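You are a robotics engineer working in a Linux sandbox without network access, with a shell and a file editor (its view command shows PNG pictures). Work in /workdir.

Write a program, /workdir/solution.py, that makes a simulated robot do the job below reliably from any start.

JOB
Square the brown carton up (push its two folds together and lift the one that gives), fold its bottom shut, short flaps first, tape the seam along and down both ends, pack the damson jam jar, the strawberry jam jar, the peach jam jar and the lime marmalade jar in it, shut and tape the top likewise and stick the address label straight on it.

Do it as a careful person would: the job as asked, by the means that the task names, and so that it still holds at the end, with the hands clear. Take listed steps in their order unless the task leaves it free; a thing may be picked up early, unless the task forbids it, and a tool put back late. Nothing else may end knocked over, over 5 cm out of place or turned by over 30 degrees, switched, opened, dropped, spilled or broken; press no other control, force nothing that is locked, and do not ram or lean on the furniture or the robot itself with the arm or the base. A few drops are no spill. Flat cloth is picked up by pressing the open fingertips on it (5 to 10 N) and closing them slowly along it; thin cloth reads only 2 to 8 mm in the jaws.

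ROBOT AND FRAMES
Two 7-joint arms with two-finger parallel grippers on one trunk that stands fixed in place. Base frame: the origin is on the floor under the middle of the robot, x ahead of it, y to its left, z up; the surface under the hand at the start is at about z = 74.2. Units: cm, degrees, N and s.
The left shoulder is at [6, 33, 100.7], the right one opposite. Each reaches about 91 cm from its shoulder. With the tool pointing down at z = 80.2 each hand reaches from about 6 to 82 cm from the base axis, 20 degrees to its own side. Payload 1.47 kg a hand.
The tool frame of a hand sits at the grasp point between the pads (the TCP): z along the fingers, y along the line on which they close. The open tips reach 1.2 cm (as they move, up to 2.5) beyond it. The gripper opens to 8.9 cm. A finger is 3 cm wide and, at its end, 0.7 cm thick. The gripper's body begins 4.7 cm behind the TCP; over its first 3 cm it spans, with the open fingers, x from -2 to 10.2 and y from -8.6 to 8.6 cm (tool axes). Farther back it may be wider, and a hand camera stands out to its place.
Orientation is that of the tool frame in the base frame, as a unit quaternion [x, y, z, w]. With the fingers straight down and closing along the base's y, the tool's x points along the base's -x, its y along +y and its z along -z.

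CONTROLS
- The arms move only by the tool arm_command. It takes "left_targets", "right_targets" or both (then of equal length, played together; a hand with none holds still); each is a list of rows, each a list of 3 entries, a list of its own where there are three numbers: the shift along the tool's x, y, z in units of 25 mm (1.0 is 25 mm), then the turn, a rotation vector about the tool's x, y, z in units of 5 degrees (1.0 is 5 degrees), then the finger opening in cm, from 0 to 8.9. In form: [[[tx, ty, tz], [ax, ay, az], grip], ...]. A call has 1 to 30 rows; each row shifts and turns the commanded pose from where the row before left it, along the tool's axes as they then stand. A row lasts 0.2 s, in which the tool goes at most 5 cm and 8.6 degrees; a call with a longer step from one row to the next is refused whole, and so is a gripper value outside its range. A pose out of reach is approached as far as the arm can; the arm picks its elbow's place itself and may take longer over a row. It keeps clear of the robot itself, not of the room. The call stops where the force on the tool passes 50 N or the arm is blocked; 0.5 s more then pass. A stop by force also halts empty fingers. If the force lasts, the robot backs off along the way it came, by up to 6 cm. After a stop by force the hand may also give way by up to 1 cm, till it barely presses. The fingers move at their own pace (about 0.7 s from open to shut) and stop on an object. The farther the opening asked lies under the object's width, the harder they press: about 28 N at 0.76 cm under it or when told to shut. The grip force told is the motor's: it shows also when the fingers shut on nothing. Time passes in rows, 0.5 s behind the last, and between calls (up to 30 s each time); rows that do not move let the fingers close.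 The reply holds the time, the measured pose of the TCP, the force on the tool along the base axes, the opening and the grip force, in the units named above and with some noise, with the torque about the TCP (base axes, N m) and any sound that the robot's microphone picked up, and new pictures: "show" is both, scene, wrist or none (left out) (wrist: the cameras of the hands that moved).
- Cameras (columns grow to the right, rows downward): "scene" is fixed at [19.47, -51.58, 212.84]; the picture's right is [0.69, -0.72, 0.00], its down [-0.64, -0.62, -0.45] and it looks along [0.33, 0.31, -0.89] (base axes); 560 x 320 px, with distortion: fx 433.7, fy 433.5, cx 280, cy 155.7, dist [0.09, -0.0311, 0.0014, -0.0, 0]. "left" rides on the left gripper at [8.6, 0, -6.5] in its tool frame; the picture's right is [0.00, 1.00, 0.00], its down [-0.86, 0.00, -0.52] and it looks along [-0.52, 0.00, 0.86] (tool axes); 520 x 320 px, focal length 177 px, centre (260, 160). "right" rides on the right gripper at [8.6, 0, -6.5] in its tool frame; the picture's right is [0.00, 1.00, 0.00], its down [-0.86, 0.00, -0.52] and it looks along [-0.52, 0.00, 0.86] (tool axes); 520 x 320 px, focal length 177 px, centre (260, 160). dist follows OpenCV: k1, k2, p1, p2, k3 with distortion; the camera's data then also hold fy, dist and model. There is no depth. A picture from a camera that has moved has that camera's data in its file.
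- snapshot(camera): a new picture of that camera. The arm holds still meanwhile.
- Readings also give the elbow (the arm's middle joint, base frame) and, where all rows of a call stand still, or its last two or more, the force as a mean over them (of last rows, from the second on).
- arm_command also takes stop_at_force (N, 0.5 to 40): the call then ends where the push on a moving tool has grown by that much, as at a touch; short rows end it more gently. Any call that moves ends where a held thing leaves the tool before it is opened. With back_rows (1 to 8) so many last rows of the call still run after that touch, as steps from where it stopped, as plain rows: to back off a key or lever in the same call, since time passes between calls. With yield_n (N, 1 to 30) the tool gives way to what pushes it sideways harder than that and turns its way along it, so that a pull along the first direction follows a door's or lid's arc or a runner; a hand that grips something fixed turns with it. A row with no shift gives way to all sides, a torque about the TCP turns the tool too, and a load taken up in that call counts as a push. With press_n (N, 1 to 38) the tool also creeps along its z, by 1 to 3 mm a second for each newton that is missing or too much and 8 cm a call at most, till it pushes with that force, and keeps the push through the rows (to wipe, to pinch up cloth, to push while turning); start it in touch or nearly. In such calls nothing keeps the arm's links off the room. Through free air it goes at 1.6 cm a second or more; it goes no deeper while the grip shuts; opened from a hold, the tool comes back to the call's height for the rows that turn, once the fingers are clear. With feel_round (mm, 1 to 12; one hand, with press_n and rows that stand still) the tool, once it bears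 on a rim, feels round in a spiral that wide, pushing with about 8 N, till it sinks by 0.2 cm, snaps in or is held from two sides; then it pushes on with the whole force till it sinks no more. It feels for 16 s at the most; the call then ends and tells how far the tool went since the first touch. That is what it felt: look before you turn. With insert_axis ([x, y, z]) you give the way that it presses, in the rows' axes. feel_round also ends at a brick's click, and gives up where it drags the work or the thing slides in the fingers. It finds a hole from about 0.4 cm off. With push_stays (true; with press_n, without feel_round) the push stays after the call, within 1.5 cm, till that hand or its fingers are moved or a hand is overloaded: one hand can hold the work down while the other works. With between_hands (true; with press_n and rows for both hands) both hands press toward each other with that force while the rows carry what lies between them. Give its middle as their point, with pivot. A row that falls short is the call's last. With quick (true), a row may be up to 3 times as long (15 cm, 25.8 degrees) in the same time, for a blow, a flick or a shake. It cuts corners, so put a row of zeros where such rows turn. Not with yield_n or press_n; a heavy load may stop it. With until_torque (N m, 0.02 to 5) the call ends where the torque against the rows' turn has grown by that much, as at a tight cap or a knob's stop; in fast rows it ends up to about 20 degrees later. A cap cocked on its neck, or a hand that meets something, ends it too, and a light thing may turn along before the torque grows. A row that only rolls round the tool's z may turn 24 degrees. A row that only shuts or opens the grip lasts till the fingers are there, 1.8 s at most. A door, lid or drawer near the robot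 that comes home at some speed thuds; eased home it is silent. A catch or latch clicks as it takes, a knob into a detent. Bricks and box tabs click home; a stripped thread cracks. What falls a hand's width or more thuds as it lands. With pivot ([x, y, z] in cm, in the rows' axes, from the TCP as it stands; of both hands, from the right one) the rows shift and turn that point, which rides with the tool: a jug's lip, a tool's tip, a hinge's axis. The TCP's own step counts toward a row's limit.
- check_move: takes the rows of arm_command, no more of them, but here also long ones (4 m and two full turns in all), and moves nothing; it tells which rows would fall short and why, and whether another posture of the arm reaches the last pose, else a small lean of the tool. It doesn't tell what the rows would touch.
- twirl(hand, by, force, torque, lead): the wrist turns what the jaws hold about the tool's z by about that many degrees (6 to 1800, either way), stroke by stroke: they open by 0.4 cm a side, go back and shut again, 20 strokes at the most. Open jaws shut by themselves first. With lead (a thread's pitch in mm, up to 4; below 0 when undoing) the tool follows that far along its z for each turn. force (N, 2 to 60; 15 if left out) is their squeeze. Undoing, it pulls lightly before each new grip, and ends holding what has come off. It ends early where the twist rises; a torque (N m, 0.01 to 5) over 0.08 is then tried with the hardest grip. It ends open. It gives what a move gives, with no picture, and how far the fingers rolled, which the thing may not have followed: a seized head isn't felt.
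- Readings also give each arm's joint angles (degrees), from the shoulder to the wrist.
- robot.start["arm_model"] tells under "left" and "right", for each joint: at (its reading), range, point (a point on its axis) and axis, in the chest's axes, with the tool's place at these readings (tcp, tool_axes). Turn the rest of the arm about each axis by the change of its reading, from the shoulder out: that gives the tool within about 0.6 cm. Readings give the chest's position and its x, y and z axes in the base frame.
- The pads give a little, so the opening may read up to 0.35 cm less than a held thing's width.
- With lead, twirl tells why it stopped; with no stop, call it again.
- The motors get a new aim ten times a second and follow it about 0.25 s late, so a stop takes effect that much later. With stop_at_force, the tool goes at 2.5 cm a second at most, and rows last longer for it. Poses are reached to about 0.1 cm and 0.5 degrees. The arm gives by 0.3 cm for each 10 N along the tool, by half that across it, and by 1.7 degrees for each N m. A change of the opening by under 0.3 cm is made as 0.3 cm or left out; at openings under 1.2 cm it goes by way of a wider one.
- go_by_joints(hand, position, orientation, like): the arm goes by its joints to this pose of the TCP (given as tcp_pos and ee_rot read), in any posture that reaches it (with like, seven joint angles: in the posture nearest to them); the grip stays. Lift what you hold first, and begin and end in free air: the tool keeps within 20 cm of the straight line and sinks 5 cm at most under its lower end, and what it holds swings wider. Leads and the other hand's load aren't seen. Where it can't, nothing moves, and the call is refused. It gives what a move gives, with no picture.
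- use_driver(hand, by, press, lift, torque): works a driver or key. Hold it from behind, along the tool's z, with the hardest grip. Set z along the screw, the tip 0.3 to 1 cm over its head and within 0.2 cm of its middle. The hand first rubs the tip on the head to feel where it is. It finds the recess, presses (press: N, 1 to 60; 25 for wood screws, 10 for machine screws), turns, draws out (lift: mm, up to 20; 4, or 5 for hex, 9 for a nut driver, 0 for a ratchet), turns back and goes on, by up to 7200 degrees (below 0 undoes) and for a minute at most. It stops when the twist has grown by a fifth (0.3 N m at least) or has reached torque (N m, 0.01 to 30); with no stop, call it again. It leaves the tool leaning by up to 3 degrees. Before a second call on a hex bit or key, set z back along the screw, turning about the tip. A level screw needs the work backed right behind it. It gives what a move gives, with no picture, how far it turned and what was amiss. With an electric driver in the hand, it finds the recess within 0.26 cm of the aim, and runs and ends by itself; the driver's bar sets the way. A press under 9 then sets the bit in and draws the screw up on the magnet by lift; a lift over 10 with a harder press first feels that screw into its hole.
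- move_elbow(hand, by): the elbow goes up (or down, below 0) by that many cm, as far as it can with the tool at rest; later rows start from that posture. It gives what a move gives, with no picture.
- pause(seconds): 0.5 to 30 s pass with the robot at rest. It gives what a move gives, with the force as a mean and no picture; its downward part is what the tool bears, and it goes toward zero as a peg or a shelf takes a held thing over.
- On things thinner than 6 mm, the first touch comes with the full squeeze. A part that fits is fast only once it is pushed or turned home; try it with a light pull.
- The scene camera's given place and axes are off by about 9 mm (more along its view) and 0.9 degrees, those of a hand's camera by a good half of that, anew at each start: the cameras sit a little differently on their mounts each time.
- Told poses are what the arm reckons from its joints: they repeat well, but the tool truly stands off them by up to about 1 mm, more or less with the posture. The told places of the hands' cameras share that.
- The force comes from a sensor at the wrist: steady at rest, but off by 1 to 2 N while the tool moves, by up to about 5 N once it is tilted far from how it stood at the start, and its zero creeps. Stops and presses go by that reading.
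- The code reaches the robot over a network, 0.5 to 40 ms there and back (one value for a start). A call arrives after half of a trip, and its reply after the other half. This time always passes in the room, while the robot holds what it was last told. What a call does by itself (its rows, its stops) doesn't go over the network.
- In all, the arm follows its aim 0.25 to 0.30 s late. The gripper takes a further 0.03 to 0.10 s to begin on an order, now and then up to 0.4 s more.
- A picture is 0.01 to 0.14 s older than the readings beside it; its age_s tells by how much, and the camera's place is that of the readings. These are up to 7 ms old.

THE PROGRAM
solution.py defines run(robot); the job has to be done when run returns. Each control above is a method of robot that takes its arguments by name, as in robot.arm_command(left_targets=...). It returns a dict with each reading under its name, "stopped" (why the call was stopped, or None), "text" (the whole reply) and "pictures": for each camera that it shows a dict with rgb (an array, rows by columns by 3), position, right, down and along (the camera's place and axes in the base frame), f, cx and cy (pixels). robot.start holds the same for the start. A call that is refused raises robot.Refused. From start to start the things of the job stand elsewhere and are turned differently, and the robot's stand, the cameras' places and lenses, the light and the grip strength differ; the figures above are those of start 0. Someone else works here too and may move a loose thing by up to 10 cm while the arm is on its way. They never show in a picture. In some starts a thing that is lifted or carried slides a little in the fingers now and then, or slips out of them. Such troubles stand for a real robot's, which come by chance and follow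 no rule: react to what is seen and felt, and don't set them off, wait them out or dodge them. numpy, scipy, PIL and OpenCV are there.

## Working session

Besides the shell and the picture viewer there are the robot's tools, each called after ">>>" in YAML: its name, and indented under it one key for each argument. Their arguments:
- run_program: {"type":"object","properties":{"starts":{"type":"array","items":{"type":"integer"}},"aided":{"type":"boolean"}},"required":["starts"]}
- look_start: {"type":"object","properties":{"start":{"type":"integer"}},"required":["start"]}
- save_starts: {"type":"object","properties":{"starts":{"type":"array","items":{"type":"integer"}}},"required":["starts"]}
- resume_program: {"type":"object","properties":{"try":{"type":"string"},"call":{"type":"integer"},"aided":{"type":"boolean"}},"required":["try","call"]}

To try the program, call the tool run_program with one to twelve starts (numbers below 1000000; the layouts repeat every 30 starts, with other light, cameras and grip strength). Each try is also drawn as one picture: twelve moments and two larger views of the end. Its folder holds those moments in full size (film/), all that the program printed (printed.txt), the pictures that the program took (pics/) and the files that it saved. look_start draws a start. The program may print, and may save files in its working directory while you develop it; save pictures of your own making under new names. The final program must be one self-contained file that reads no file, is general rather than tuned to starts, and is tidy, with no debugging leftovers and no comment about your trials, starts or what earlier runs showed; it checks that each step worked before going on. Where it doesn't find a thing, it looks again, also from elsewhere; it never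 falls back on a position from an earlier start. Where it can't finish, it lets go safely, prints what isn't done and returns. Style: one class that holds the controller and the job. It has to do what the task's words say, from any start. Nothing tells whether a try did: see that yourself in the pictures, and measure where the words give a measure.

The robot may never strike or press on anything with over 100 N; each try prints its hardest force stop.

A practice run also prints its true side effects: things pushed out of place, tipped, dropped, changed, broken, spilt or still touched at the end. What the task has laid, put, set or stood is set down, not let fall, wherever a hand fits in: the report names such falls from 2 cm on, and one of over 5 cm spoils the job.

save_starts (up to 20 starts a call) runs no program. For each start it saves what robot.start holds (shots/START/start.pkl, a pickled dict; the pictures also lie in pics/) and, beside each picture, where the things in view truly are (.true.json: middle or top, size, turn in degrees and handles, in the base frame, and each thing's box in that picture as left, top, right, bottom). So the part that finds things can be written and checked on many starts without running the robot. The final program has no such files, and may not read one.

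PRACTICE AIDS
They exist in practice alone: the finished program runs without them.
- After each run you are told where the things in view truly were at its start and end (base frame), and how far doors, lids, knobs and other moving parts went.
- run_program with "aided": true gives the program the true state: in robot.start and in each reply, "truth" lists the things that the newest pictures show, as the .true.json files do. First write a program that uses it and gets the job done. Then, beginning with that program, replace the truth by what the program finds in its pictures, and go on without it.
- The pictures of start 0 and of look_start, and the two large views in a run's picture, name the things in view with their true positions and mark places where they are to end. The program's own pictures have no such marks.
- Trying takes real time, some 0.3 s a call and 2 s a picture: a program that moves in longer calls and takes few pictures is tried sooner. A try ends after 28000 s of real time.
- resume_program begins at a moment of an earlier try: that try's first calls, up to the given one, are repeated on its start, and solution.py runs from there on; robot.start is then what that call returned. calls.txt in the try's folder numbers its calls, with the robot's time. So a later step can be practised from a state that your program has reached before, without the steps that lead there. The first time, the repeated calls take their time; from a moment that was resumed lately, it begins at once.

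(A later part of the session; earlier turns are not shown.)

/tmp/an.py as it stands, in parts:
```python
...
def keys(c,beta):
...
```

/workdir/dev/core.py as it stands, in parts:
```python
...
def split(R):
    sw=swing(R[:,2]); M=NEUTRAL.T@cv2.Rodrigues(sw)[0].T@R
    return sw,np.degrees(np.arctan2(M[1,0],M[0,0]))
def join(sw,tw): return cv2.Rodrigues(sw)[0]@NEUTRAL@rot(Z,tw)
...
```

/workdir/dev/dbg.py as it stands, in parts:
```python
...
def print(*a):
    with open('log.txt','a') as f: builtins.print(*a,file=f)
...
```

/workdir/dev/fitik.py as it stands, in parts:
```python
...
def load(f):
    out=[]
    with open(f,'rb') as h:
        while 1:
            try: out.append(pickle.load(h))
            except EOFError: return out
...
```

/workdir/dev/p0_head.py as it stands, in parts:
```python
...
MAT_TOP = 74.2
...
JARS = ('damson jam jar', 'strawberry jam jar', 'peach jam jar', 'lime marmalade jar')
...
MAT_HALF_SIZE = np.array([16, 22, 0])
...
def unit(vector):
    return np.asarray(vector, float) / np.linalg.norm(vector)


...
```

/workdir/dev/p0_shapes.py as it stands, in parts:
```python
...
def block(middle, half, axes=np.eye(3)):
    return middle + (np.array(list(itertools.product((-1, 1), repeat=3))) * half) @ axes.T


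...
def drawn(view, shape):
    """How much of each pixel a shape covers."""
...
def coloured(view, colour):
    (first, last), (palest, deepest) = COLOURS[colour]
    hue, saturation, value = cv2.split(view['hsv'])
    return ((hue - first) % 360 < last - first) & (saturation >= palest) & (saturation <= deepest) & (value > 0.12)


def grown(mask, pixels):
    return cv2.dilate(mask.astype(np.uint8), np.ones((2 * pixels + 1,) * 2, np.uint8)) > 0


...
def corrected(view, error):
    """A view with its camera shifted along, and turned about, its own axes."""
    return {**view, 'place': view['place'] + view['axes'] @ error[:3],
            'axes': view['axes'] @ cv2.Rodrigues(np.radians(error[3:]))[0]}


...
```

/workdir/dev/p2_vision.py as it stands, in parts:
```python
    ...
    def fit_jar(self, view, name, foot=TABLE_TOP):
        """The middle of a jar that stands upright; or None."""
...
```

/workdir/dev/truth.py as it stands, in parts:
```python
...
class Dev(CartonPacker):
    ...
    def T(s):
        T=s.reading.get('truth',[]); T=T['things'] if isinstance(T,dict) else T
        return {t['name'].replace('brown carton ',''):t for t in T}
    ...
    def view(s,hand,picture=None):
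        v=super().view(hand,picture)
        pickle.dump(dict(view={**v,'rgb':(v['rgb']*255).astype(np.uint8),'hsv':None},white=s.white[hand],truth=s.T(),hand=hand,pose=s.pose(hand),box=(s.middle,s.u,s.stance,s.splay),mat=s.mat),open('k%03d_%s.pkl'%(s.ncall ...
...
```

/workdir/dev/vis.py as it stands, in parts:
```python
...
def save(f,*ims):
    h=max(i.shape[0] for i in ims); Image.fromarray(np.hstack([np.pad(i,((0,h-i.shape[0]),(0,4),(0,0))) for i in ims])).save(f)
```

```bash
cd /workdir; ls runs | tail -8; for r in runs/048*; do echo $r; ls $r | tr '\n' ' '; cut -c1-220 $r/log.txt; done; cat dev/dry.py dev/dryjob.py dev/kin.py
```

```text
044_start0
045_start0
046_start0
047_start0
048_start42
048_start49
048_start50
048_start59
runs/048_start42
calls.pkl calls.txt film film.png k000_left.pkl k000_right.pkl k004_right.pkl k006_right.pkl k009_left.pkl k012_right.pkl k014_right.pkl k017_left.pkl k019_left.pkl k021_left.pkl log.txt pics printed.txt solution.py 9 calibrated [ 66.23 -17.84   0.34  -0.23  -0.1   -0.81   0.18   0.39  -0.39  -0.63   0.06  -0.88  -0.21   0.02   0.43] 0.78
9 fit damson jam jar [54.12 24.38] 0.78
9 fit strawberry jam jar [55.44  6.24] 0.75
9 fit peach jam jar [65.44 25.28] 0.86
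9 fit lime marmalade jar [57.93 15.15] 0.77
cpu 4.798191753999999 {'left': array([0.92, 1.  , 1.09], dtype=float32), 'right': array([0.96, 0.97, 1.08], dtype=float32)}
10 carton fit [ 64.07 -21.95 -64.6    0.     0.  ] 0.97
12 carton fit [ 64.04 -22.01 -64.74   0.     0.  ] 0.97
12 gun fit [ 68.23 -52.46   2.9 ] 0.83
14 gun fit [ 67.65 -52.62   2.97] 0.86
17 label fit [73.61 12.52  6.68] 0.96
17 fit damson jam jar None 0
17 fit strawberry jam jar [55.77  6.53] 0.75
17 fit peach jam jar [65.49 25.28] 0.86
17 fit lime marmalade jar [58.3  15.23] 0.76
19 fit damson jam jar [54.23 24.64] 0.72
21 fit strawberry jam jar [55.61  6.21] 0.71
cpu 6.346525347
runs/048_start49
calls.pkl calls.txt film film.png k000_left.pkl k000_right.pkl k004_right.pkl log.txt pics printed.txt solution.py   !! 5  ['right hand out of reach, approached as far as the arm can: row 14 (row 14: the arm is stretched; short by 0.7 cm and 3.0 degrees)'] [[6, -23, 5, 114, 2, 88, 12], [24, 51, 5, 24, -22, 103, 110]]
GAVE UP a hand could not reach its place
runs/048_start50
calls.pkl calls.txt film film.png k000_left.pkl k000_right.pkl k004_right.pkl k006_right.pkl k009_left.pkl k012_right.pkl k014_right.pkl k017_left.pkl k019_left.pkl k021_left.pkl log.txt pics printed.txt solution.py 9 calibrated [ 71.17 -32.97   0.01  -0.19   0.38   0.08  -0.34   0.63  -0.29  -0.45  -0.15   0.21   0.11   0.35   0.67] 0.76
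9 fit damson jam jar [59.98  5.44] 0.84
9 fit strawberry jam jar [59.52 -3.99] 0.77
9 fit peach jam jar [66.26  9.35] 0.19
9 fit lime marmalade jar [70.52 -1.3 ] 0.83
cpu 5.047523696 {'left': array([0.91, 1.01, 1.1 ], dtype=float32), 'right': array([0.94, 0.98, 1.09], dtype=float32)}
10 carton fit [ 67.55 -33.6  -87.2    0.     0.  ] 0.98
12 carton fit [ 67.54 -33.72 -87.06   0.     0.  ] 0.97
12 gun fit [ 71.58 -66.26   6.61] 0.84
14 gun fit [ 71.21 -66.14   7.2 ] 0.88
17 label fit [81.57 -0.12  0.59] 0.89
17 fit damson jam jar [59.45  5.67] 0.89
17 fit strawberry jam jar [59.11 -4.12] 0.79
17 fit peach jam jar [66.85 11.56] 0.17
17 fit lime marmalade jar [70.18 -1.44] 0.82
19 fit damson jam jar [59.83  5.  ] 0.8
21 fit strawberry jam jar [59.47 -4.35] 0.82
cpu 6.577564662
runs/048_start59
calls.pkl calls.txt film film.png k000_left.pkl k000_right.pkl k004_right.pkl k006_right.pkl k009_left.pkl k012_right.pkl k014_right.pkl k017_left.pkl k019_left.pkl k021_left.pkl log.txt pics printed.txt solution.py 9 calibrated [ 56.1  -28.1    1.69  -0.11   0.61   0.25   0.43   1.74  -1.66   0.02  -0.01  -0.93  -0.02   0.67  -1.32] 0.94
9 fit damson jam jar [48.35  6.41] 0.82
9 fit strawberry jam jar [41.21  1.87] 0.78
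9 fit peach jam jar [61.94 16.73] 0.88
9 fit lime marmalade jar [50.1  -1.87] 0.72
cpu 5.322546718 {'left': array([0.96, 1.  , 1.04], dtype=float32), 'right': array([0.98, 0.99, 1.04], dtype=float32)}
10 carton fit [ 58.17 -32.59 -69.22   0.     0.  ] 0.97
12 carton fit [ 58.08 -32.46 -69.17   0.     0.  ] 0.97
12 gun fit [ 60.15 -63.05   7.55] 0.85
14 gun fit [ 58.99 -62.85   7.38] 0.89
17 label fit None 0
17 fit damson jam jar [48.64  6.04] 0.79
17 fit strawberry jam jar [41.49  1.62] 0.74
17 fit peach jam jar [62.23 16.23] 0.86
17 fit lime marmalade jar [50.41 -2.2 ] 0.75
19 fit damson jam jar [48.76  6.45] 0.78
21 fit strawberry jam jar [41.4   2.09] 0.77
cpu 6.781341222
"""Kinematic dry run: dry.py [starts...]; prints reach, joint and clearance trouble per step."""
import glob,sys,pickle,json,os
src=''.join(open(f).read() for f in sorted(glob.glob('/workdir/dev/p[0-9]_*.py'))); exec(src); exec(open('/workdir/dev/kin.py').read())
np.set_printoptions(precision=1,suppress=True,linewidth=200)
def grid(xs,ys,zs): return np.array(np.meshgrid(xs,ys,zs)).reshape(3,-1).T
def hand_points(w):
    r=finger_reach(w); L=5+3.6*w/8.9
    return np.vstack([grid([-1.5,1.5],[-w/2-.7,w/2+.7],[r]),grid([-1.5,1.5],[-w/2-1.2,w/2+1.2],[r-3]),grid([-1.8,1.8],[-L,L],[-4.3,-6]),grid([-2.3,2.3],[-5.2,0,5.2],[-4.7]),
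      grid([-3.75,3.75],[-4,0,4],[-9,-14]),grid([7,10.2],[-4.5,0,4.5],[-5.5,-9]),grid([-6],[-2,2],[-9,-12])])
def box_sd(P,c,half,yaw=0):
    q=np.abs((P-c)@turned(Z,yaw))-half; return np.linalg.norm(np.maximum(q,0),axis=1)+np.minimum(q.max(1),0)
def cyl_sd(P,c,r,h):
    q=np.c_[np.linalg.norm((P-c)[:,:2],axis=1)-r,np.abs(P[:,2]-c[2])-h]; return np.linalg.norm(np.maximum(q,0),axis=1)+np.minimum(q.max(1),0)
class Fake:
    class Refused(Exception): pass
    def __init__(s,k):
        s.start=pickle.load(open(f'/workdir/shots/{k}/start.pkl','rb')); s.T={}
        for f in glob.glob(f'/workdir/shots/{k}/pics/*.true.json'): s.T.update({t['name']:t for t in json.load(open(f))['things']})
        s.arm={h:Arm(s.start['arm_model'][h],np.array(s.start['chest position']),np.array(s.start['chest axes'])) for h in HANDS}
        s.q={h:s.arm[h].q0.copy() for h in HANDS}; s.cmd={h:s.arm[h].fk(s.q[h])[:2] for h in HANDS}; s.w={h:8.88 for h in HANDS}; s.worst={}; s.calls=0; s.time=0
        s.jars={n:np.array(s.T[n]['centre']) for n in JARS if n in s.T}; s.mat=None; s.gun=None
    def note(s,key,v):
        if v<s.worst.get(key,1e9): s.worst[key]=v
    def cloud(s,h):
        p,R,P,A=s.arm[h].fk(s.q[h]); H=p+hand_points(s.w[h])@R.T
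        links=np.vstack([np.linspace(P[1],P[3],6),np.linspace(P[3],P[4],8),np.linspace(P[4],P[6],3),np.linspace(P[6],p-14*R[:,2],3)])
        if h=='right' and s.gun is not None and s.w[h]==0:
            G=np.vstack([[[9.3+5.35*cos(a),-2.7+5.35*sin(a),z] for a in range(0,360,30) for z in (-2.6,0,3.2)],grid([19.3],[2.1,4.5],[-2.6,3.2]),grid([-10,-6],[-1,1],[-1.2,1.8])]); H=np.vstack([H,p+G@(R@s.gun).T])
        return np.vstack([H,links]),np.r_[np.zeros(len(H)),np.full(len(links),4.8)]
    def check(s,hands):
        C={h:s.cloud(h) for h in HANDS}
        for h in hands:
            p,R=s.cmd[h]; a=h[0].upper(); P,r=C[h]; q=np.degrees(s.q[h]); lo,hi=np.degrees(s.arm[h].lo),np.degrees(s.arm[h].hi)
            s.note(a+' reach',reach_left_over(h,(p,R))-2); s.note(a+' near',np.linalg.norm(p-24.7*R[:,2]-SHOULDER[h])-21.5)
            for j in range(7): s.note(a+' J%d'%(j+1),min(q[j]-lo[j],hi[j]-q[j])/5-(5 if j in (0,2,4) else 2 if j==6 else 1))
            s.note(a+' torso',(box_sd(P,np.array([-18,0,100]),[8.5,9,60])-r).min()-3.5)
            if s.mat is None: continue
            on=P[:,0]>s.mat[0]-18-r
            if on.any(): s.note(a+' table',(P[on,2]-r[on]).min()-74+0.7)
            for n,c in s.jars.items(): s.note(a+' '+n.split()[0],(cyl_sd(P,c,2.5,3.1)-r).min()-1.0)
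            l=s.T.get('address label')
            if l: s.note(a+' feeder',(box_sd(P,np.array(l['centre'])+[1,0,-3.7],[6.7,5.5,3.8])-r).min()-1.0)
            s.note(a+' board',(((P-s.mat-[18,0,0])@[-0.73,0,0.68])-r).min()-1); s.note(a+' stand',(box_sd(P,s.mat+[33,45,8],[15,25,10])-r).min()-1)
        D=np.linalg.norm(C['left'][0][:,None]-C['right'][0][None],axis=2)-C['left'][1][:,None]-C['right'][1][None]; s.note('arms',D.min()-1.5)
        if os.environ.get('PAIR') and D.min()<1.5: i,j=np.unravel_index(D.argmin(),D.shape); print(i,len(D),j,D.shape[1],C['left'][0][i],C['right'][0][j],D.min())
    def reply(s):
        r=dict(stopped=None,text='',pictures={}); s.calls+=1
        for h in HANDS:
            r.update({h+'_tcp_pos':s.cmd[h][0],h+'_ee_rot':Rotation.from_matrix(s.cmd[h][1]).as_quat(),h+'_gripper_width':s.w[h],h+'_contact_force':np.zeros(3),h+'_torque':np.zeros(3),h+'_joint angles':np.degrees(s.q[h]),h+'_elbow':s.arm[h].fk(s.q[h])[2][3]})
        return r
    def arm_command(s,**kw):
        T={h:kw[h+'_targets'] for h in HANDS if h+'_targets' in kw}; n=len(next(iter(T.values()))); s.time+=0.2*n+0.5
        for i in range(n):
            for h in T:
                t,a,w=T[h][i]; p,R=s.cmd[h]; assert np.linalg.norm(t)<=2.0001 and (np.linalg.norm(a)*5<=8.6 or np.hypot(a[0],a[1])<1e-6),(t,a); assert 0<=w<=8.9
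                s.cmd[h]=p+R@np.array(t)*2.5,R@cv2.Rodrigues(np.radians(np.array(a)*5))[0]; s.w[h]=w
                if h=='right' and w>0: s.gun=None
                s.q[h],e=s.arm[h].ik(*s.cmd[h],s.q[h],iters=12,center=0.15); s.note(h[0].upper()+' ik',(0.02-e)*30)
            if i%2 or i==n-1: s.check(T)
        return s.reply()
    def go_by_joints(s,hand,position,orientation,like):
        s.cmd[hand]=np.array(position),Rotation.from_quat(orientation).as_matrix(); A=s.arm[hand]; q,e=A.ik(*s.cmd[hand],np.radians(like))
        for k in range(15):
            p,R,P,X_=A.fk(q); n=np.linalg.svd(np.vstack([np.cross(X_,p-P).T/30,X_.T]))[2][-1]; q,e=A.ik(*s.cmd[hand],q+0.5*n*(n@(np.radians(like)-q)))
        q0=s.q[hand]
        for f in np.linspace(0,1,9)[1:]: s.q[hand]=q0+(q-q0)*f; s.check([hand]); P,r=s.cloud(hand); s.note(hand[0].upper()+' go box',(box_sd(P,s.b.middle,[10.4,7.4,5],bearing(s.b.u))-r).min()-3)
        s.time+=3; return s.reply()
    def move_elbow(s,hand,by):
        A=s.arm[hand]
        for k in range(60):
            p,R,P,X_=A.fk(s.q[hand]); n=np.linalg.svd(np.vstack([np.cross(X_,p-P).T/30,X_.T]))[2][-1]; dz=A.fk(s.q[hand]+0.02*n)[2][3,2]-P[3,2]
            if abs(dz)<0.01: break
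            s.q[hand]=A.ik(*s.cmd[hand],s.q[hand]+0.05*n*np.sign(dz))[0]
        return s.reply()
    def pause(s,seconds): s.time+=seconds; return s.reply()
    def check_move(s,**kw): return dict(text='')
class Dry(CartonPacker):
    out=None; full=False
    def need(s,c,t): pass
    def bear(s,*a,**k): return True
    def roll_along(s,side,st,f,free): s.move(right=[s.holding_gun(*{0:(11.6,a),90:(a,1.2),180:(-11.6,a)}[side],t) for a,t in st],step=2)
    def roll_round(s,first,t,f,free): s.move(right=s.holding_gun(*{0:(10.4,1.2),90:(-11.6,0)}[first],t[1]))
    def mark(s,tag):
        bad={k:v for k,v in s.robot.worst.items() if v<0}; s.robot.worst={}
        if bad or s.full: s.out.append((tag,bad,[[int(x) for x in s.reading[h+'_joint angles']] for h in HANDS]))
    def eye(s,hand,place,down=-X,ahead=14):
        al=cos(ahead)*-Z+sin(ahead)*down; d=unit(down-al*(down@al)); U,_,Vt=np.linalg.svd(np.column_stack([np.cross(d,al),d,al])@CAMERA_AXES.T); R=U@Vt
        s.move(**{hand:(place-R@CAMERA_PLACE,R,8.9)})
    def find_carton(s,state,splay=0,shut=False):
        top={'flat':12,'lying':7.4,'on flaps':11.6,'upright':11.6}[state]; s.eye('right',s.at(6,-3,top+14) if shut else s.at(0,0,top+22)); s.mark('look '+state)
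    def survey(s):
        for h in HANDS: s.rest(h)
        t=s.robot.T['brown carton inside']; u=heading(t['yaw']); s.set_carton(np.array(t['top'])+4*np.cross(Z,u)+7*u,u,'flat')
        l=s.robot.T.get('address label'); s.mat=s.robot.mat=np.r_[(np.array(l['centre'])-[10,31,0] if l else s.middle)[:2],MAT_TOP]; s.robot.worst={}
    def find_gun(s):
        s.gun_home=(np.array([s.mat[0]+2,s.mat[1]-30,GUN_HEIGHT]),np.random.uniform(-10,10)); s.move(right=s.over_gun())
    def find_gun_in_hand(s): s.gun_axes=turned(Y,-46.7); s.roller=s.gun_axes@[19.4,3.3,0.1]; s.robot.gun=s.gun_axes
exec(open(os.environ.get('JOB','/workdir/dev/dryjob.py')).read())
if __name__=='__main__':
    from multiprocessing import Pool
    ks=[int(a) for a in sys.argv[1:]] or range(30)
    def one(k):
        b=Dry(Fake(k)); b.robot.b=b; b.out=[]; b.full=bool(os.environ.get('FULL')); job(b); b.mark('end'); return k,b.mat,b.out,b.robot.calls,b.robot.time
    res=Pool(2).map(one,ks)
    if len(ks)<=2:
        for k,m,out,n,t in res:
            print(k,m,n,'calls %.0f s'%t)
            for tag,bad,q in out: print('  ',tag,{a:round(float(v),1) for a,v in bad.items()},str(q).replace(' ',''))
    else:
        S={}
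        for k,m,out,n,t in res:
            for tag,bad,q in out:
                for a,v in bad.items(): S.setdefault((tag,a),{}); S[tag,a][k]=min(v,S[tag,a].get(k,0))
        for (tag,a),d in S.items(): print(tag,'|',a,'| n=%d'%len(d),' '.join('%d:%.1f'%x for x in sorted(d.items(),key=lambda x:x[1])[:5]))
def job(b):
    b.survey()
    for state,over,splay in (('on flaps',118,0),('upright',108,30)):
        if state=='upright': b.robot.jars={}
        b.rest('left'); b.rest('right'); b.set_carton(*b.working_place(),state); b.find_carton(state); b.robot.worst={}
        b.shut_and_tape(over,splay); b.mark('end '+state)
class Arm:
    def __init__(s,model,chest_p,chest_R):
        s.q0=np.radians(model['at']); s.lo,s.hi=np.radians(model['range']).T
        s.pt=np.array(model['point'])@chest_R+chest_p
        s.ax=np.array([unit(a) for a in model['axis']])@chest_R
        s.p=np.array(model['tcp'])@chest_R+chest_p; s.R=(np.array(model['tool_axes'])@chest_R).T
        u,_,vt=np.linalg.svd(s.R); s.R=u@vt
    def fk(s,q):
        R=np.eye(3); t=np.zeros(3); P=[];A=[]
        for i in range(7):
            P.append(R@s.pt[i]+t); A.append(R@s.ax[i])
            Q=cv2.Rodrigues(s.ax[i]*(q[i]-s.q0[i]))[0]
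            t=t+R@(s.pt[i]-Q@s.pt[i]); R=R@Q
        return R@s.p+t,R@s.R,np.array(P),np.array(A)
    def ik(s,p,R,q,iters=60,center=0.0):
        q=np.array(q,float)
        for it in range(iters):
            pp,RR,P,A=s.fk(q)
            e=np.r_[(p-pp)/30,cv2.Rodrigues(R@RR.T)[0].ravel()]
            err=np.linalg.norm(e)
            if err<5e-4 and it>0: break
            J=np.vstack([np.cross(A,pp-P).T/30,A.T])
            Ji=J.T@np.linalg.inv(J@J.T+2e-4*np.eye(6))
            dq=Ji@e
            if center and it==0: dq+=(np.eye(7)-Ji@J)@(center*(np.maximum(0,s.lo+0.45-q)-np.maximum(0,q-s.hi+0.45)))
            m=np.abs(dq).max(); q=np.clip(q+dq*min(1,0.1/max(m,1e-9)),s.lo,s.hi)
        return q,err
```

```bash
cd /workdir && cat > dev/kv.py <<'E'
# offline helpers for saved views
import glob,pickle,sys
exec(''.join(open(f).read() for f in sorted(glob.glob('/workdir/dev/p[0-9]_*.py'))))
from PIL import Image
np.set_printoptions(precision=2,suppress=True,linewidth=200)
def kload(f):
    d=pickle.load(open(f,'rb')); v=d['view']; v['rgb']=v['rgb'].astype(np.float32)/255; v['hsv']=cv2.cvtColor(v['rgb']*d['white'],cv2.COLOR_RGB2HSV); return v,d
def overlay(v,shapes=(),mask=None):
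    im=(v['rgb']*255).astype(np.uint8).copy()
    if mask is not None: im[mask]=(0.5*im[mask]+np.array([127,0,127])).astype(np.uint8)
    for sh in shapes:
        m=(drawn(v,sh)>0.5).astype(np.uint8); cs,_=cv2.findContours(m,cv2.RETR_LIST,cv2.CHAIN_APPROX_NONE); cv2.drawContours(im,cs,-1,(0,0,255),1)
    return im
def sheet(ims,cols,out='/workdir/v/a.png',scale=1):
    h=max(i.shape[0] for i in ims); w=max(i.shape[1] for i in ims); rows=-(-len(ims)//cols); S=np.zeros((rows*h,cols*w,3),np.uint8)
    for k,i in enumerate(ims): S[k//cols*h:k//cols*h+i.shape[0],k%cols*w:k%cols*w+i.shape[1]]=i
    if scale!=1: S=cv2.resize(S,None,fx=scale,fy=scale,interpolation=cv2.INTER_AREA if scale<1 else cv2.INTER_LINEAR)
    Image.fromarray(S).save(out)
class Off(CartonPacker):
    def __init__(s,d=None):
        if d: s.mat=d['mat']; s.middle,s.u,s.stance,s.splay=d['box']; s.v=np.cross(Z,s.u); s.jars={}; s.packed=[]
    def mark(s,tag,*v): print('  ',tag,*[np.round(x,2) if x is not None else x for x in v])
E
python3 - <<'E'
exec(open('/workdir/dev/kv.py').read())
ims=[]
for k,m in ((42,(66.23,-17.84)),(50,(71.17,-32.97)),(59,(56.1,-28.1))):
    for f in ('k004_right','k006_right','k009_left'):
        v,d=kload(f'/workdir/runs/048_start{k}/{f}.pkl'); ims.append(overlay(v,[[block(np.r_[m,MAT_TOP],MAT_HALF_SIZE)]]))
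sheet(ims,3)
E
```

```text
(no output)
```

View /workdir/v/a.png

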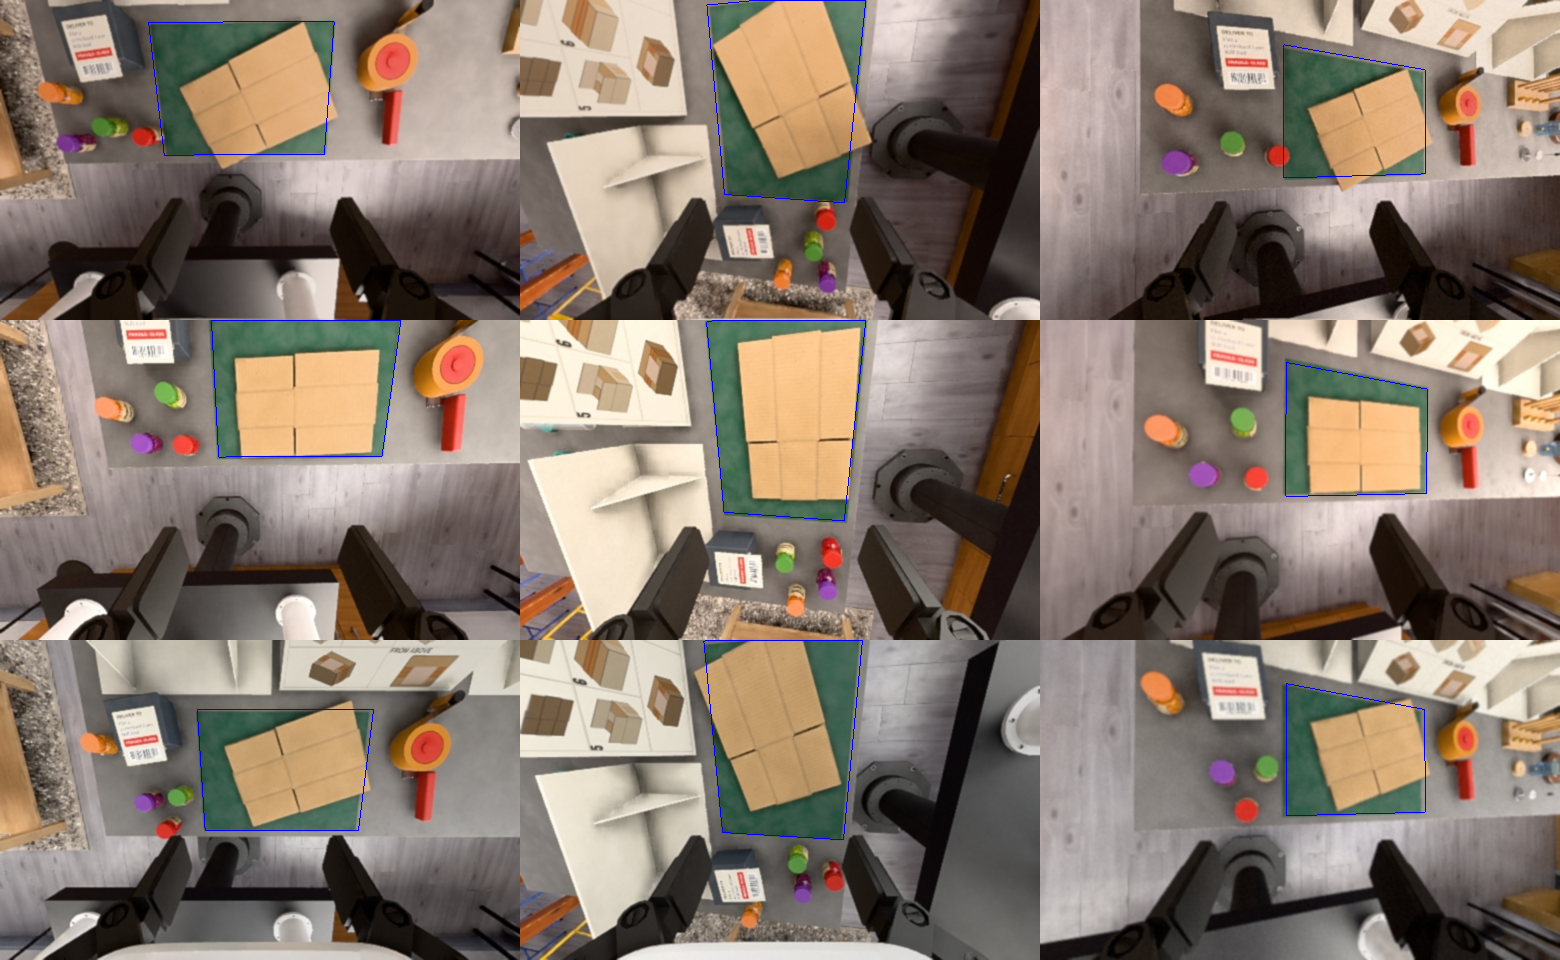

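```bash
cd /workdir && python3 - <<'E'
exec(open('/workdir/dev/kv.py').read())
ims=[]
for k,m in ((42,(66.23,-17.84)),(50,(71.17,-32.97)),(59,(56.1,-28.1))):
    for f in ('k000_left','k000_right','k004_right'):
        v,d=kload(f'/workdir/runs/048_start{k}/{f}.pkl'); ims.append(overlay(v,[[block(np.r_[m,MAT_TOP],MAT_HALF_SIZE)]],coloured(v,'mat')))
        inner=(drawn(v,[block(np.r_[m,MAT_TOP],MAT_HALF_SIZE-[1,1,0])])>0.9)&~grown(coloured(v,'card'),3)&v['clear']
        if inner.sum(): print(k,f,np.percentile(v['hsv'][inner],[2,50,98],axis=0).T.ravel())
sheet(ims,3)
print(list(d['truth'].keys()))
E
cat shots/0/pics/*scene*.json | head -c 1500
```

```text
42 k000_left [  5.13 136.15 144.71   0.23   0.33   0.9    0.27   0.34   0.83]
42 k000_right [133.04 139.29 145.71   0.22   0.32   0.47   0.29   0.34   0.48]
42 k004_right [133.04 140.   145.95   0.23   0.33   0.48   0.27   0.33   0.5 ]
50 k000_left [ 69.05 134.48 142.25   0.12   0.29   0.4    0.34   0.4    0.48]
50 k000_right [131.86 140.   144.78   0.25   0.34   0.45   0.29   0.34   0.41]
50 k004_right [135.48 140.57 145.12   0.25   0.31   0.4    0.38   0.47   0.53]
59 k000_left [ 25.71 130.29 286.25   0.02   0.21   0.47   0.31   0.39   1.  ]
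59 k000_right [148.   150.86 153.85   0.29   0.36   0.51   0.28   0.36   0.45]
59 k004_right [147.86 150.81 153.66   0.28   0.38   0.49   0.3    0.36   0.46]
['damson jam jar', 'inside', 'strawberry jam jar', 'peach jam jar', 'lime marmalade jar', 'address label', 'left wall', 'left bottom flap', 'left top flap', 'front bottom flap', 'front top flap', 'back wall', 'back bottom flap', 'back top flap']
{"position": [19.47, -51.58, 212.84], "right": [0.6941, -0.7199, 0.0], "down": [-0.6422, -0.6192, -0.4518], "along": [0.3252, 0.3136, -0.8921], "f": 433.7, "cx": 280.0, "cy": 155.7, "fy": 433.5, "dist": [0.09, -0.0311, 0.0014, -0.0, 0], "model": "radial", "age_s": 0.098}{"time_s": 0.0, "things": [{"name": "brown carton", "centre": [60.0, -11.0, 74.4], "size": [20.0, 9.1, 0.4], "yaw": -90.0, "tilt": 0, "foot_top_z": [74.2, 74.5]}, {"name": "damson jam jar", "centre": [53.1, 16.0, 77.1], "size": [5.0, 5.0, 6.2], "yaw": -117.0, "tilt": 0, "foot_top_z": [74.0, 80.2], "box": [198, 146, 207, 158]}, {"name": "brown carton inside", "top": [56.0, -11.0, 81.5], "size": [18.8, 12.8], "yaw": -90.0}, {"name": "strawberry jam jar", "centre": [47.0, 5.7, 77.2], "size": [5.0, 5.0, 6.2], "yaw": 133.0, "tilt": 4, "foot_top_z": [73.9, 80.5]}, {"name": "peach jam jar", "centre": [49.5, 25.4, 77.1], "size": [5.0, 5.0, 6.2], "yaw": 138.0, "tilt": 0, "foot_top_z": [74.0, 80.2], "box": [173, 136, 189, 155]}, {"name": "lime marmalade jar", "centre": [63.3, 19.9, 77.1], "size": [5.0, 5.0, 6.2], "yaw": 174.0, "tilt": 0, "foot_top_z": [74.0, 80.2], "box": [213, 121, 227, 136]}, {"name": "address label", "centre": [71.0, 13.0, 81.5], "size": [9.2, 11.4, 0.0], "yaw": -90.0, "tilt": 0, "foot_top_z": [81.4, 81.6], "box": [227, 106, 268, 140]}, {"name": "brown carton left bottom flap", "centre": [52.3, -8.0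, 75.0], "handles": [[49.5, -10.2, 75.1]], "moves": "turns", "axis": [0.0, -1.0, 0.03], "pivot": [55.8,
```

View /workdir/v/a.png

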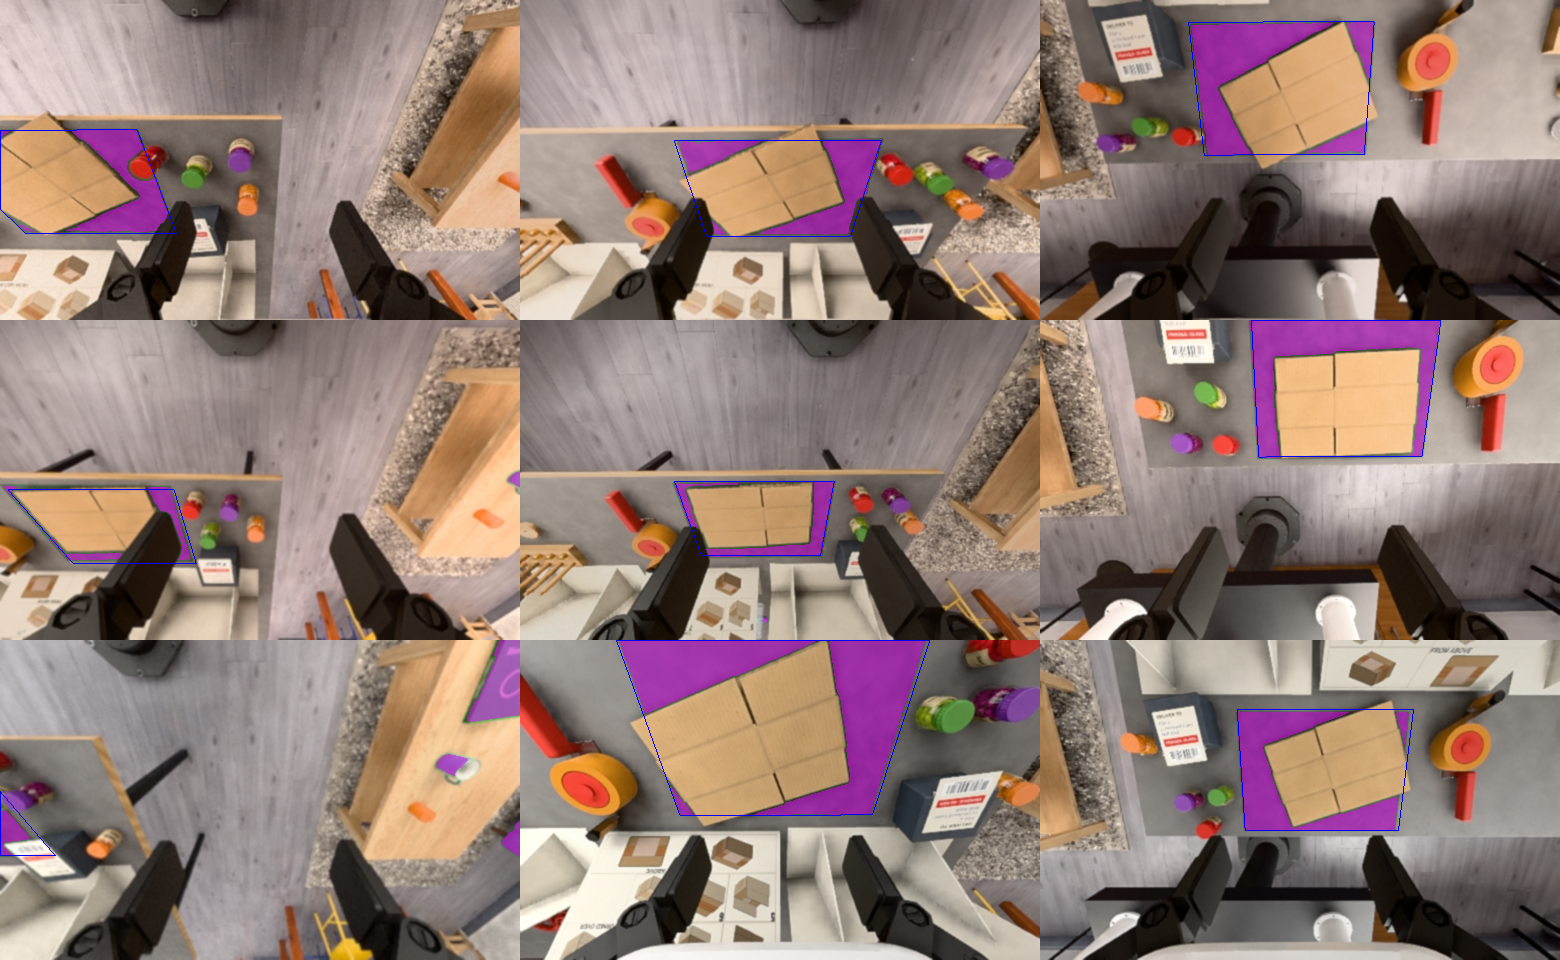

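```bash
cd /workdir && cat > dev/cal.py <<'E'
exec(open('/workdir/dev/kv.py').read())
import time
from scipy.optimize import least_squares
def rays(view,px): 
    r=np.insert((px-view['centre'])/view['f'],2,1,axis=-1)@view['axes'].T; return r/np.linalg.norm(r,axis=1,keepdims=True)
def features(view):
    g=cv2.cvtColor(np.uint8(255*view['rgb']),cv2.COLOR_RGB2GRAY)
    k,d=cv2.SIFT_create(contrastThreshold=0.01,enable_precise_upscale=True).detectAndCompute(g,np.uint8(view['clear']))
    return np.array([p.pt for p in k])+0.5,d
def gaps(a,b,pa,pb):
    ra,rb=rays(a,pa),rays(b,pb); base=unit(b['place']-a['place']); na,nb=np.cross(base,ra),np.cross(base,rb)
    return a['f']*(na*rb).sum(1)/np.sqrt((na**2).sum(1)+(nb**2).sum(1))
def calibrate(views,verbose=True):
    F=[features(v) for _,v in views]; pairs=[]
    for i,j in itertools.combinations(range(len(views)),2):
        m=[(a.queryIdx,a.trainIdx) for a,b in cv2.BFMatcher().knnMatch(F[i][1],F[j][1],k=2) if a.distance<0.75*b.distance]
        if len(m)<8: continue
        m=np.array(m); pa,pb=F[i][0][m[:,0]],F[j][0][m[:,1]]; ok=abs(gaps(views[i][1],views[j][1],pa,pb))<8
        pairs.append((i,j,pa[ok],pb[ok]))
    def res(x):
        V=[corrected(v,x[:6] if h=='left' else x[6:]) for h,v in views]
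        return np.r_[np.concatenate([gaps(V[i],V[j],a,b) for i,j,a,b in pairs]),0.5*x]
    x=np.zeros(12)
    for sc in (2,0.3): r=least_squares(res,x,loss='cauchy',f_scale=sc,diff_step=None); x=r.x
    if verbose:
        e=r.fun[:-12]; J=r.jac; print([(i,j,len(a)) for i,j,a,b in pairs]); print(' x',x,'med',np.median(abs(e)).round(2),'inl',(abs(e)<0.7).sum()); print(' sd',0.3*np.sqrt(np.diag(np.linalg.inv(J.T@J))))
    return x
if __name__=='__main__':
  for k in (42,50,59):
    fs=sorted(glob.glob(f'/workdir/runs/048_start{k}/k*.pkl')); views=[]
    for f in fs:
        v,d=kload(f); 
        if k==59 and int(f.split('/k')[-1][:3])>9:
            e=np.array([-0.11,0.61,0.25,0.43,1.74,-1.66] if d['hand']=='left' else [0.02,-0.01,-0.93,-0.02,0.67,-1.32]); ax=v['axes']@cv2.Rodrigues(np.radians(e[3:]))[0].T; v['place']=v['place']-ax@e[:3]; v['axes']=ax
        views.append((d['hand'],v,d))
    print(k); t=time.time(); x5=calibrate([w[:2] for w in views[:5]]); print(time.time()-t); xa=calibrate([w[:2] for w in views])
    for x in (0*xa,x5,xa):
        out=[]
        for h,v,d in views[2:]:
            o=Off(d); o.mark=lambda *a:None; o.mat=views[-1][2]['mat']; V=corrected(v,x[:6] if h=='left' else x[6:]); T=d['truth']
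            for n in JARS[::3]:
                p=o.fit_jar(V,n)
                if p is not None and n in T: out.append((p-T[n]['centre'])[:2])
        out=np.array(out); print('  jars mean',out.mean(0),'rms',np.sqrt((out**2).mean(0)),len(out))
E
python3 -c "import cv2;print(cv2.__version__)"; python3 dev/cal.py
```

```text
4.12.0
42
[(0, 1, 37), (0, 2, 3), (0, 3, 2), (0, 4, 10), (1, 2, 13), (1, 3, 37), (1, 4, 15), (2, 3, 66), (2, 4, 65), (3, 4, 24)]
 x [-0.94 -0.51 -0.11 -0.24  0.68  0.06  0.11  0.03  0.42 -0.01 -0.69  0.3 ] med 0.24 inl 202
 sd [0.14 0.16 0.52 0.1  0.11 0.12 0.08 0.19 0.51 0.08 0.09 0.14]
1.0649409294128418
[(0, 1, 37), (0, 2, 3), (0, 3, 2), (0, 4, 10), (0, 5, 3), (0, 6, 6), (0, 7, 12), (0, 8, 13), (0, 9, 2), (1, 2, 13), (1, 3, 37), (1, 4, 15), (1, 5, 14), (1, 6, 12), (1, 7, 29), (1, 8, 3), (1, 9, 9), (2, 3, 66), (2, 4, 65), (2, 5, 104), (2, 6, 33), (2, 7, 25), (2, 8, 14), (2, 9, 16), (3, 4, 24), (3, 5, 45), (3, 6, 26), (3, 7, 41), (3, 8, 2), (3, 9, 9), (4, 5, 58), (4, 6, 19), (4, 7, 92), (4, 8, 15), (4, 9, 14), (5, 6, 34), (5, 7, 21), (5, 8, 11), (5, 9, 24), (6, 7, 8), (6, 8, 2), (6, 9, 6), (7, 8, 9), (7, 9, 12), (8, 9, 54)]
 x [-0.26 -0.38 -0.44 -0.1   0.36  0.08 -0.06  0.   -0.04 -0.15 -0.53  0.34] med 0.28 inl 751
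 sd [0.07 0.04 0.04 0.04 0.04 0.03 0.03 0.03 0.05 0.04 0.04 0.03]
  jars mean [-0.22 -0.42] rms [0.31 0.59] 13
  jars mean [ 0.16 -0.06] rms [0.22 0.55] 13
  jars mean [ 0.09 -0.02] rms [0.15 0.17] 13
50
[(0, 1, 47), (0, 2, 21), (0, 3, 6), (0, 4, 13), (1, 2, 19), (1, 3, 27), (1, 4, 24), (2, 3, 38), (2, 4, 79), (3, 4, 38)]
 x [ 0.2   0.79 -0.07 -0.06  0.41 -0.69 -0.23  0.06  0.14  0.25  0.32  0.31] med 0.3 inl 210
 sd [0.09 0.12 0.4  0.08 0.07 0.14 0.09 0.16 0.39 0.06 0.07 0.14]
0.8887791633605957
[(0, 1, 47), (0, 2, 21), (0, 3, 6), (0, 4, 13), (0, 5, 2), (0, 6, 4), (0, 7, 13), (0, 8, 7), (0, 9, 2), (1, 2, 19), (1, 3, 27), (1, 4, 24), (1, 5, 7), (1, 6, 4), (1, 7, 20), (1, 8, 12), (1, 9, 7), (2, 3, 38), (2, 4, 79), (2, 5, 50), (2, 6, 31), (2, 7, 20), (2, 8, 22), (2, 9, 35), (3, 4, 38), (3, 5, 39), (3, 6, 39), (3, 7, 28), (3, 8, 8), (3, 9, 11), (4, 5, 35), (4, 6, 20), (4, 7, 71), (4, 8, 14), (4, 9, 25), (5, 6, 45), (5, 7, 14), (5, 8, 10), (5, 9, 24), (6, 7, 15), (6, 8, 12), (6, 9, 15), (7, 8, 9), (7, 9, 14), (8, 9, 89)]
 x [-0.    0.58  0.67 -0.17  0.43 -0.65 -0.24 -0.17  0.84  0.23  0.34  0.36] med 0.34 inl 730
 sd [0.05 0.03 0.04 0.03 0.03 0.03 0.02 0.02 0.05 0.02 0.02 0.03]
  jars mean [0.14 0.75] rms [0.57 0.85] 14
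  jars mean [-0.26  0.4 ] rms [0.35 0.54] 14
  jars mean [-0.16  0.14] rms [0.18 0.25] 14
59
[(0, 1, 0), (0, 2, 3), (0, 3, 3), (0, 4, 4), (1, 2, 50), (1, 3, 88), (1, 4, 28), (2, 3, 71), (2, 4, 54), (3, 4, 26)]
 x [ 0.62 -0.05  0.5   0.33  0.52 -0.31  0.11 -0.08 -0.43 -0.    0.3   0.01] med 0.22 inl 254
 sd [0.26 0.14 0.34 0.11 0.25 0.11 0.06 0.12 0.25 0.1  0.08 0.15]
0.7826371192932129
[(0, 1, 0), (0, 2, 3), (0, 3, 3), (0, 4, 4), (0, 5, 2), (0, 6, 0), (0, 7, 3), (0, 8, 6), (0, 9, 4), (1, 2, 50), (1, 3, 88), (1, 4, 28), (1, 5, 40), (1, 6, 19), (1, 7, 39), (1, 8, 9), (1, 9, 12), (2, 3, 71), (2, 4, 54), (2, 5, 96), (2, 6, 26), (2, 7, 35), (2, 8, 11), (2, 9, 21), (3, 4, 26), (3, 5, 39), (3, 6, 16), (3, 7, 30), (3, 8, 8), (3, 9, 4), (4, 5, 26), (4, 6, 8), (4, 7, 103), (4, 8, 14), (4, 9, 13), (5, 6, 39), (5, 7, 15), (5, 8, 7), (5, 9, 17), (6, 7, 13), (6, 8, 4), (6, 9, 3), (7, 8, 13), (7, 9, 15), (8, 9, 45)]
 x [ 0.01  0.03  0.54  0.43  0.97 -0.05  0.11  0.02 -0.44  0.17  0.29  0.02] med 0.29 inl 787
 sd [0.08 0.04 0.04 0.04 0.06 0.04 0.03 0.03 0.04 0.03 0.04 0.03]
  jars mean [-0.03  0.08] rms [0.21 0.47] 14
  jars mean [ 0.03 -0.42] rms [0.11 0.45] 14
  jars mean [ 0.01 -0.19] rms [0.11 0.32] 14
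```

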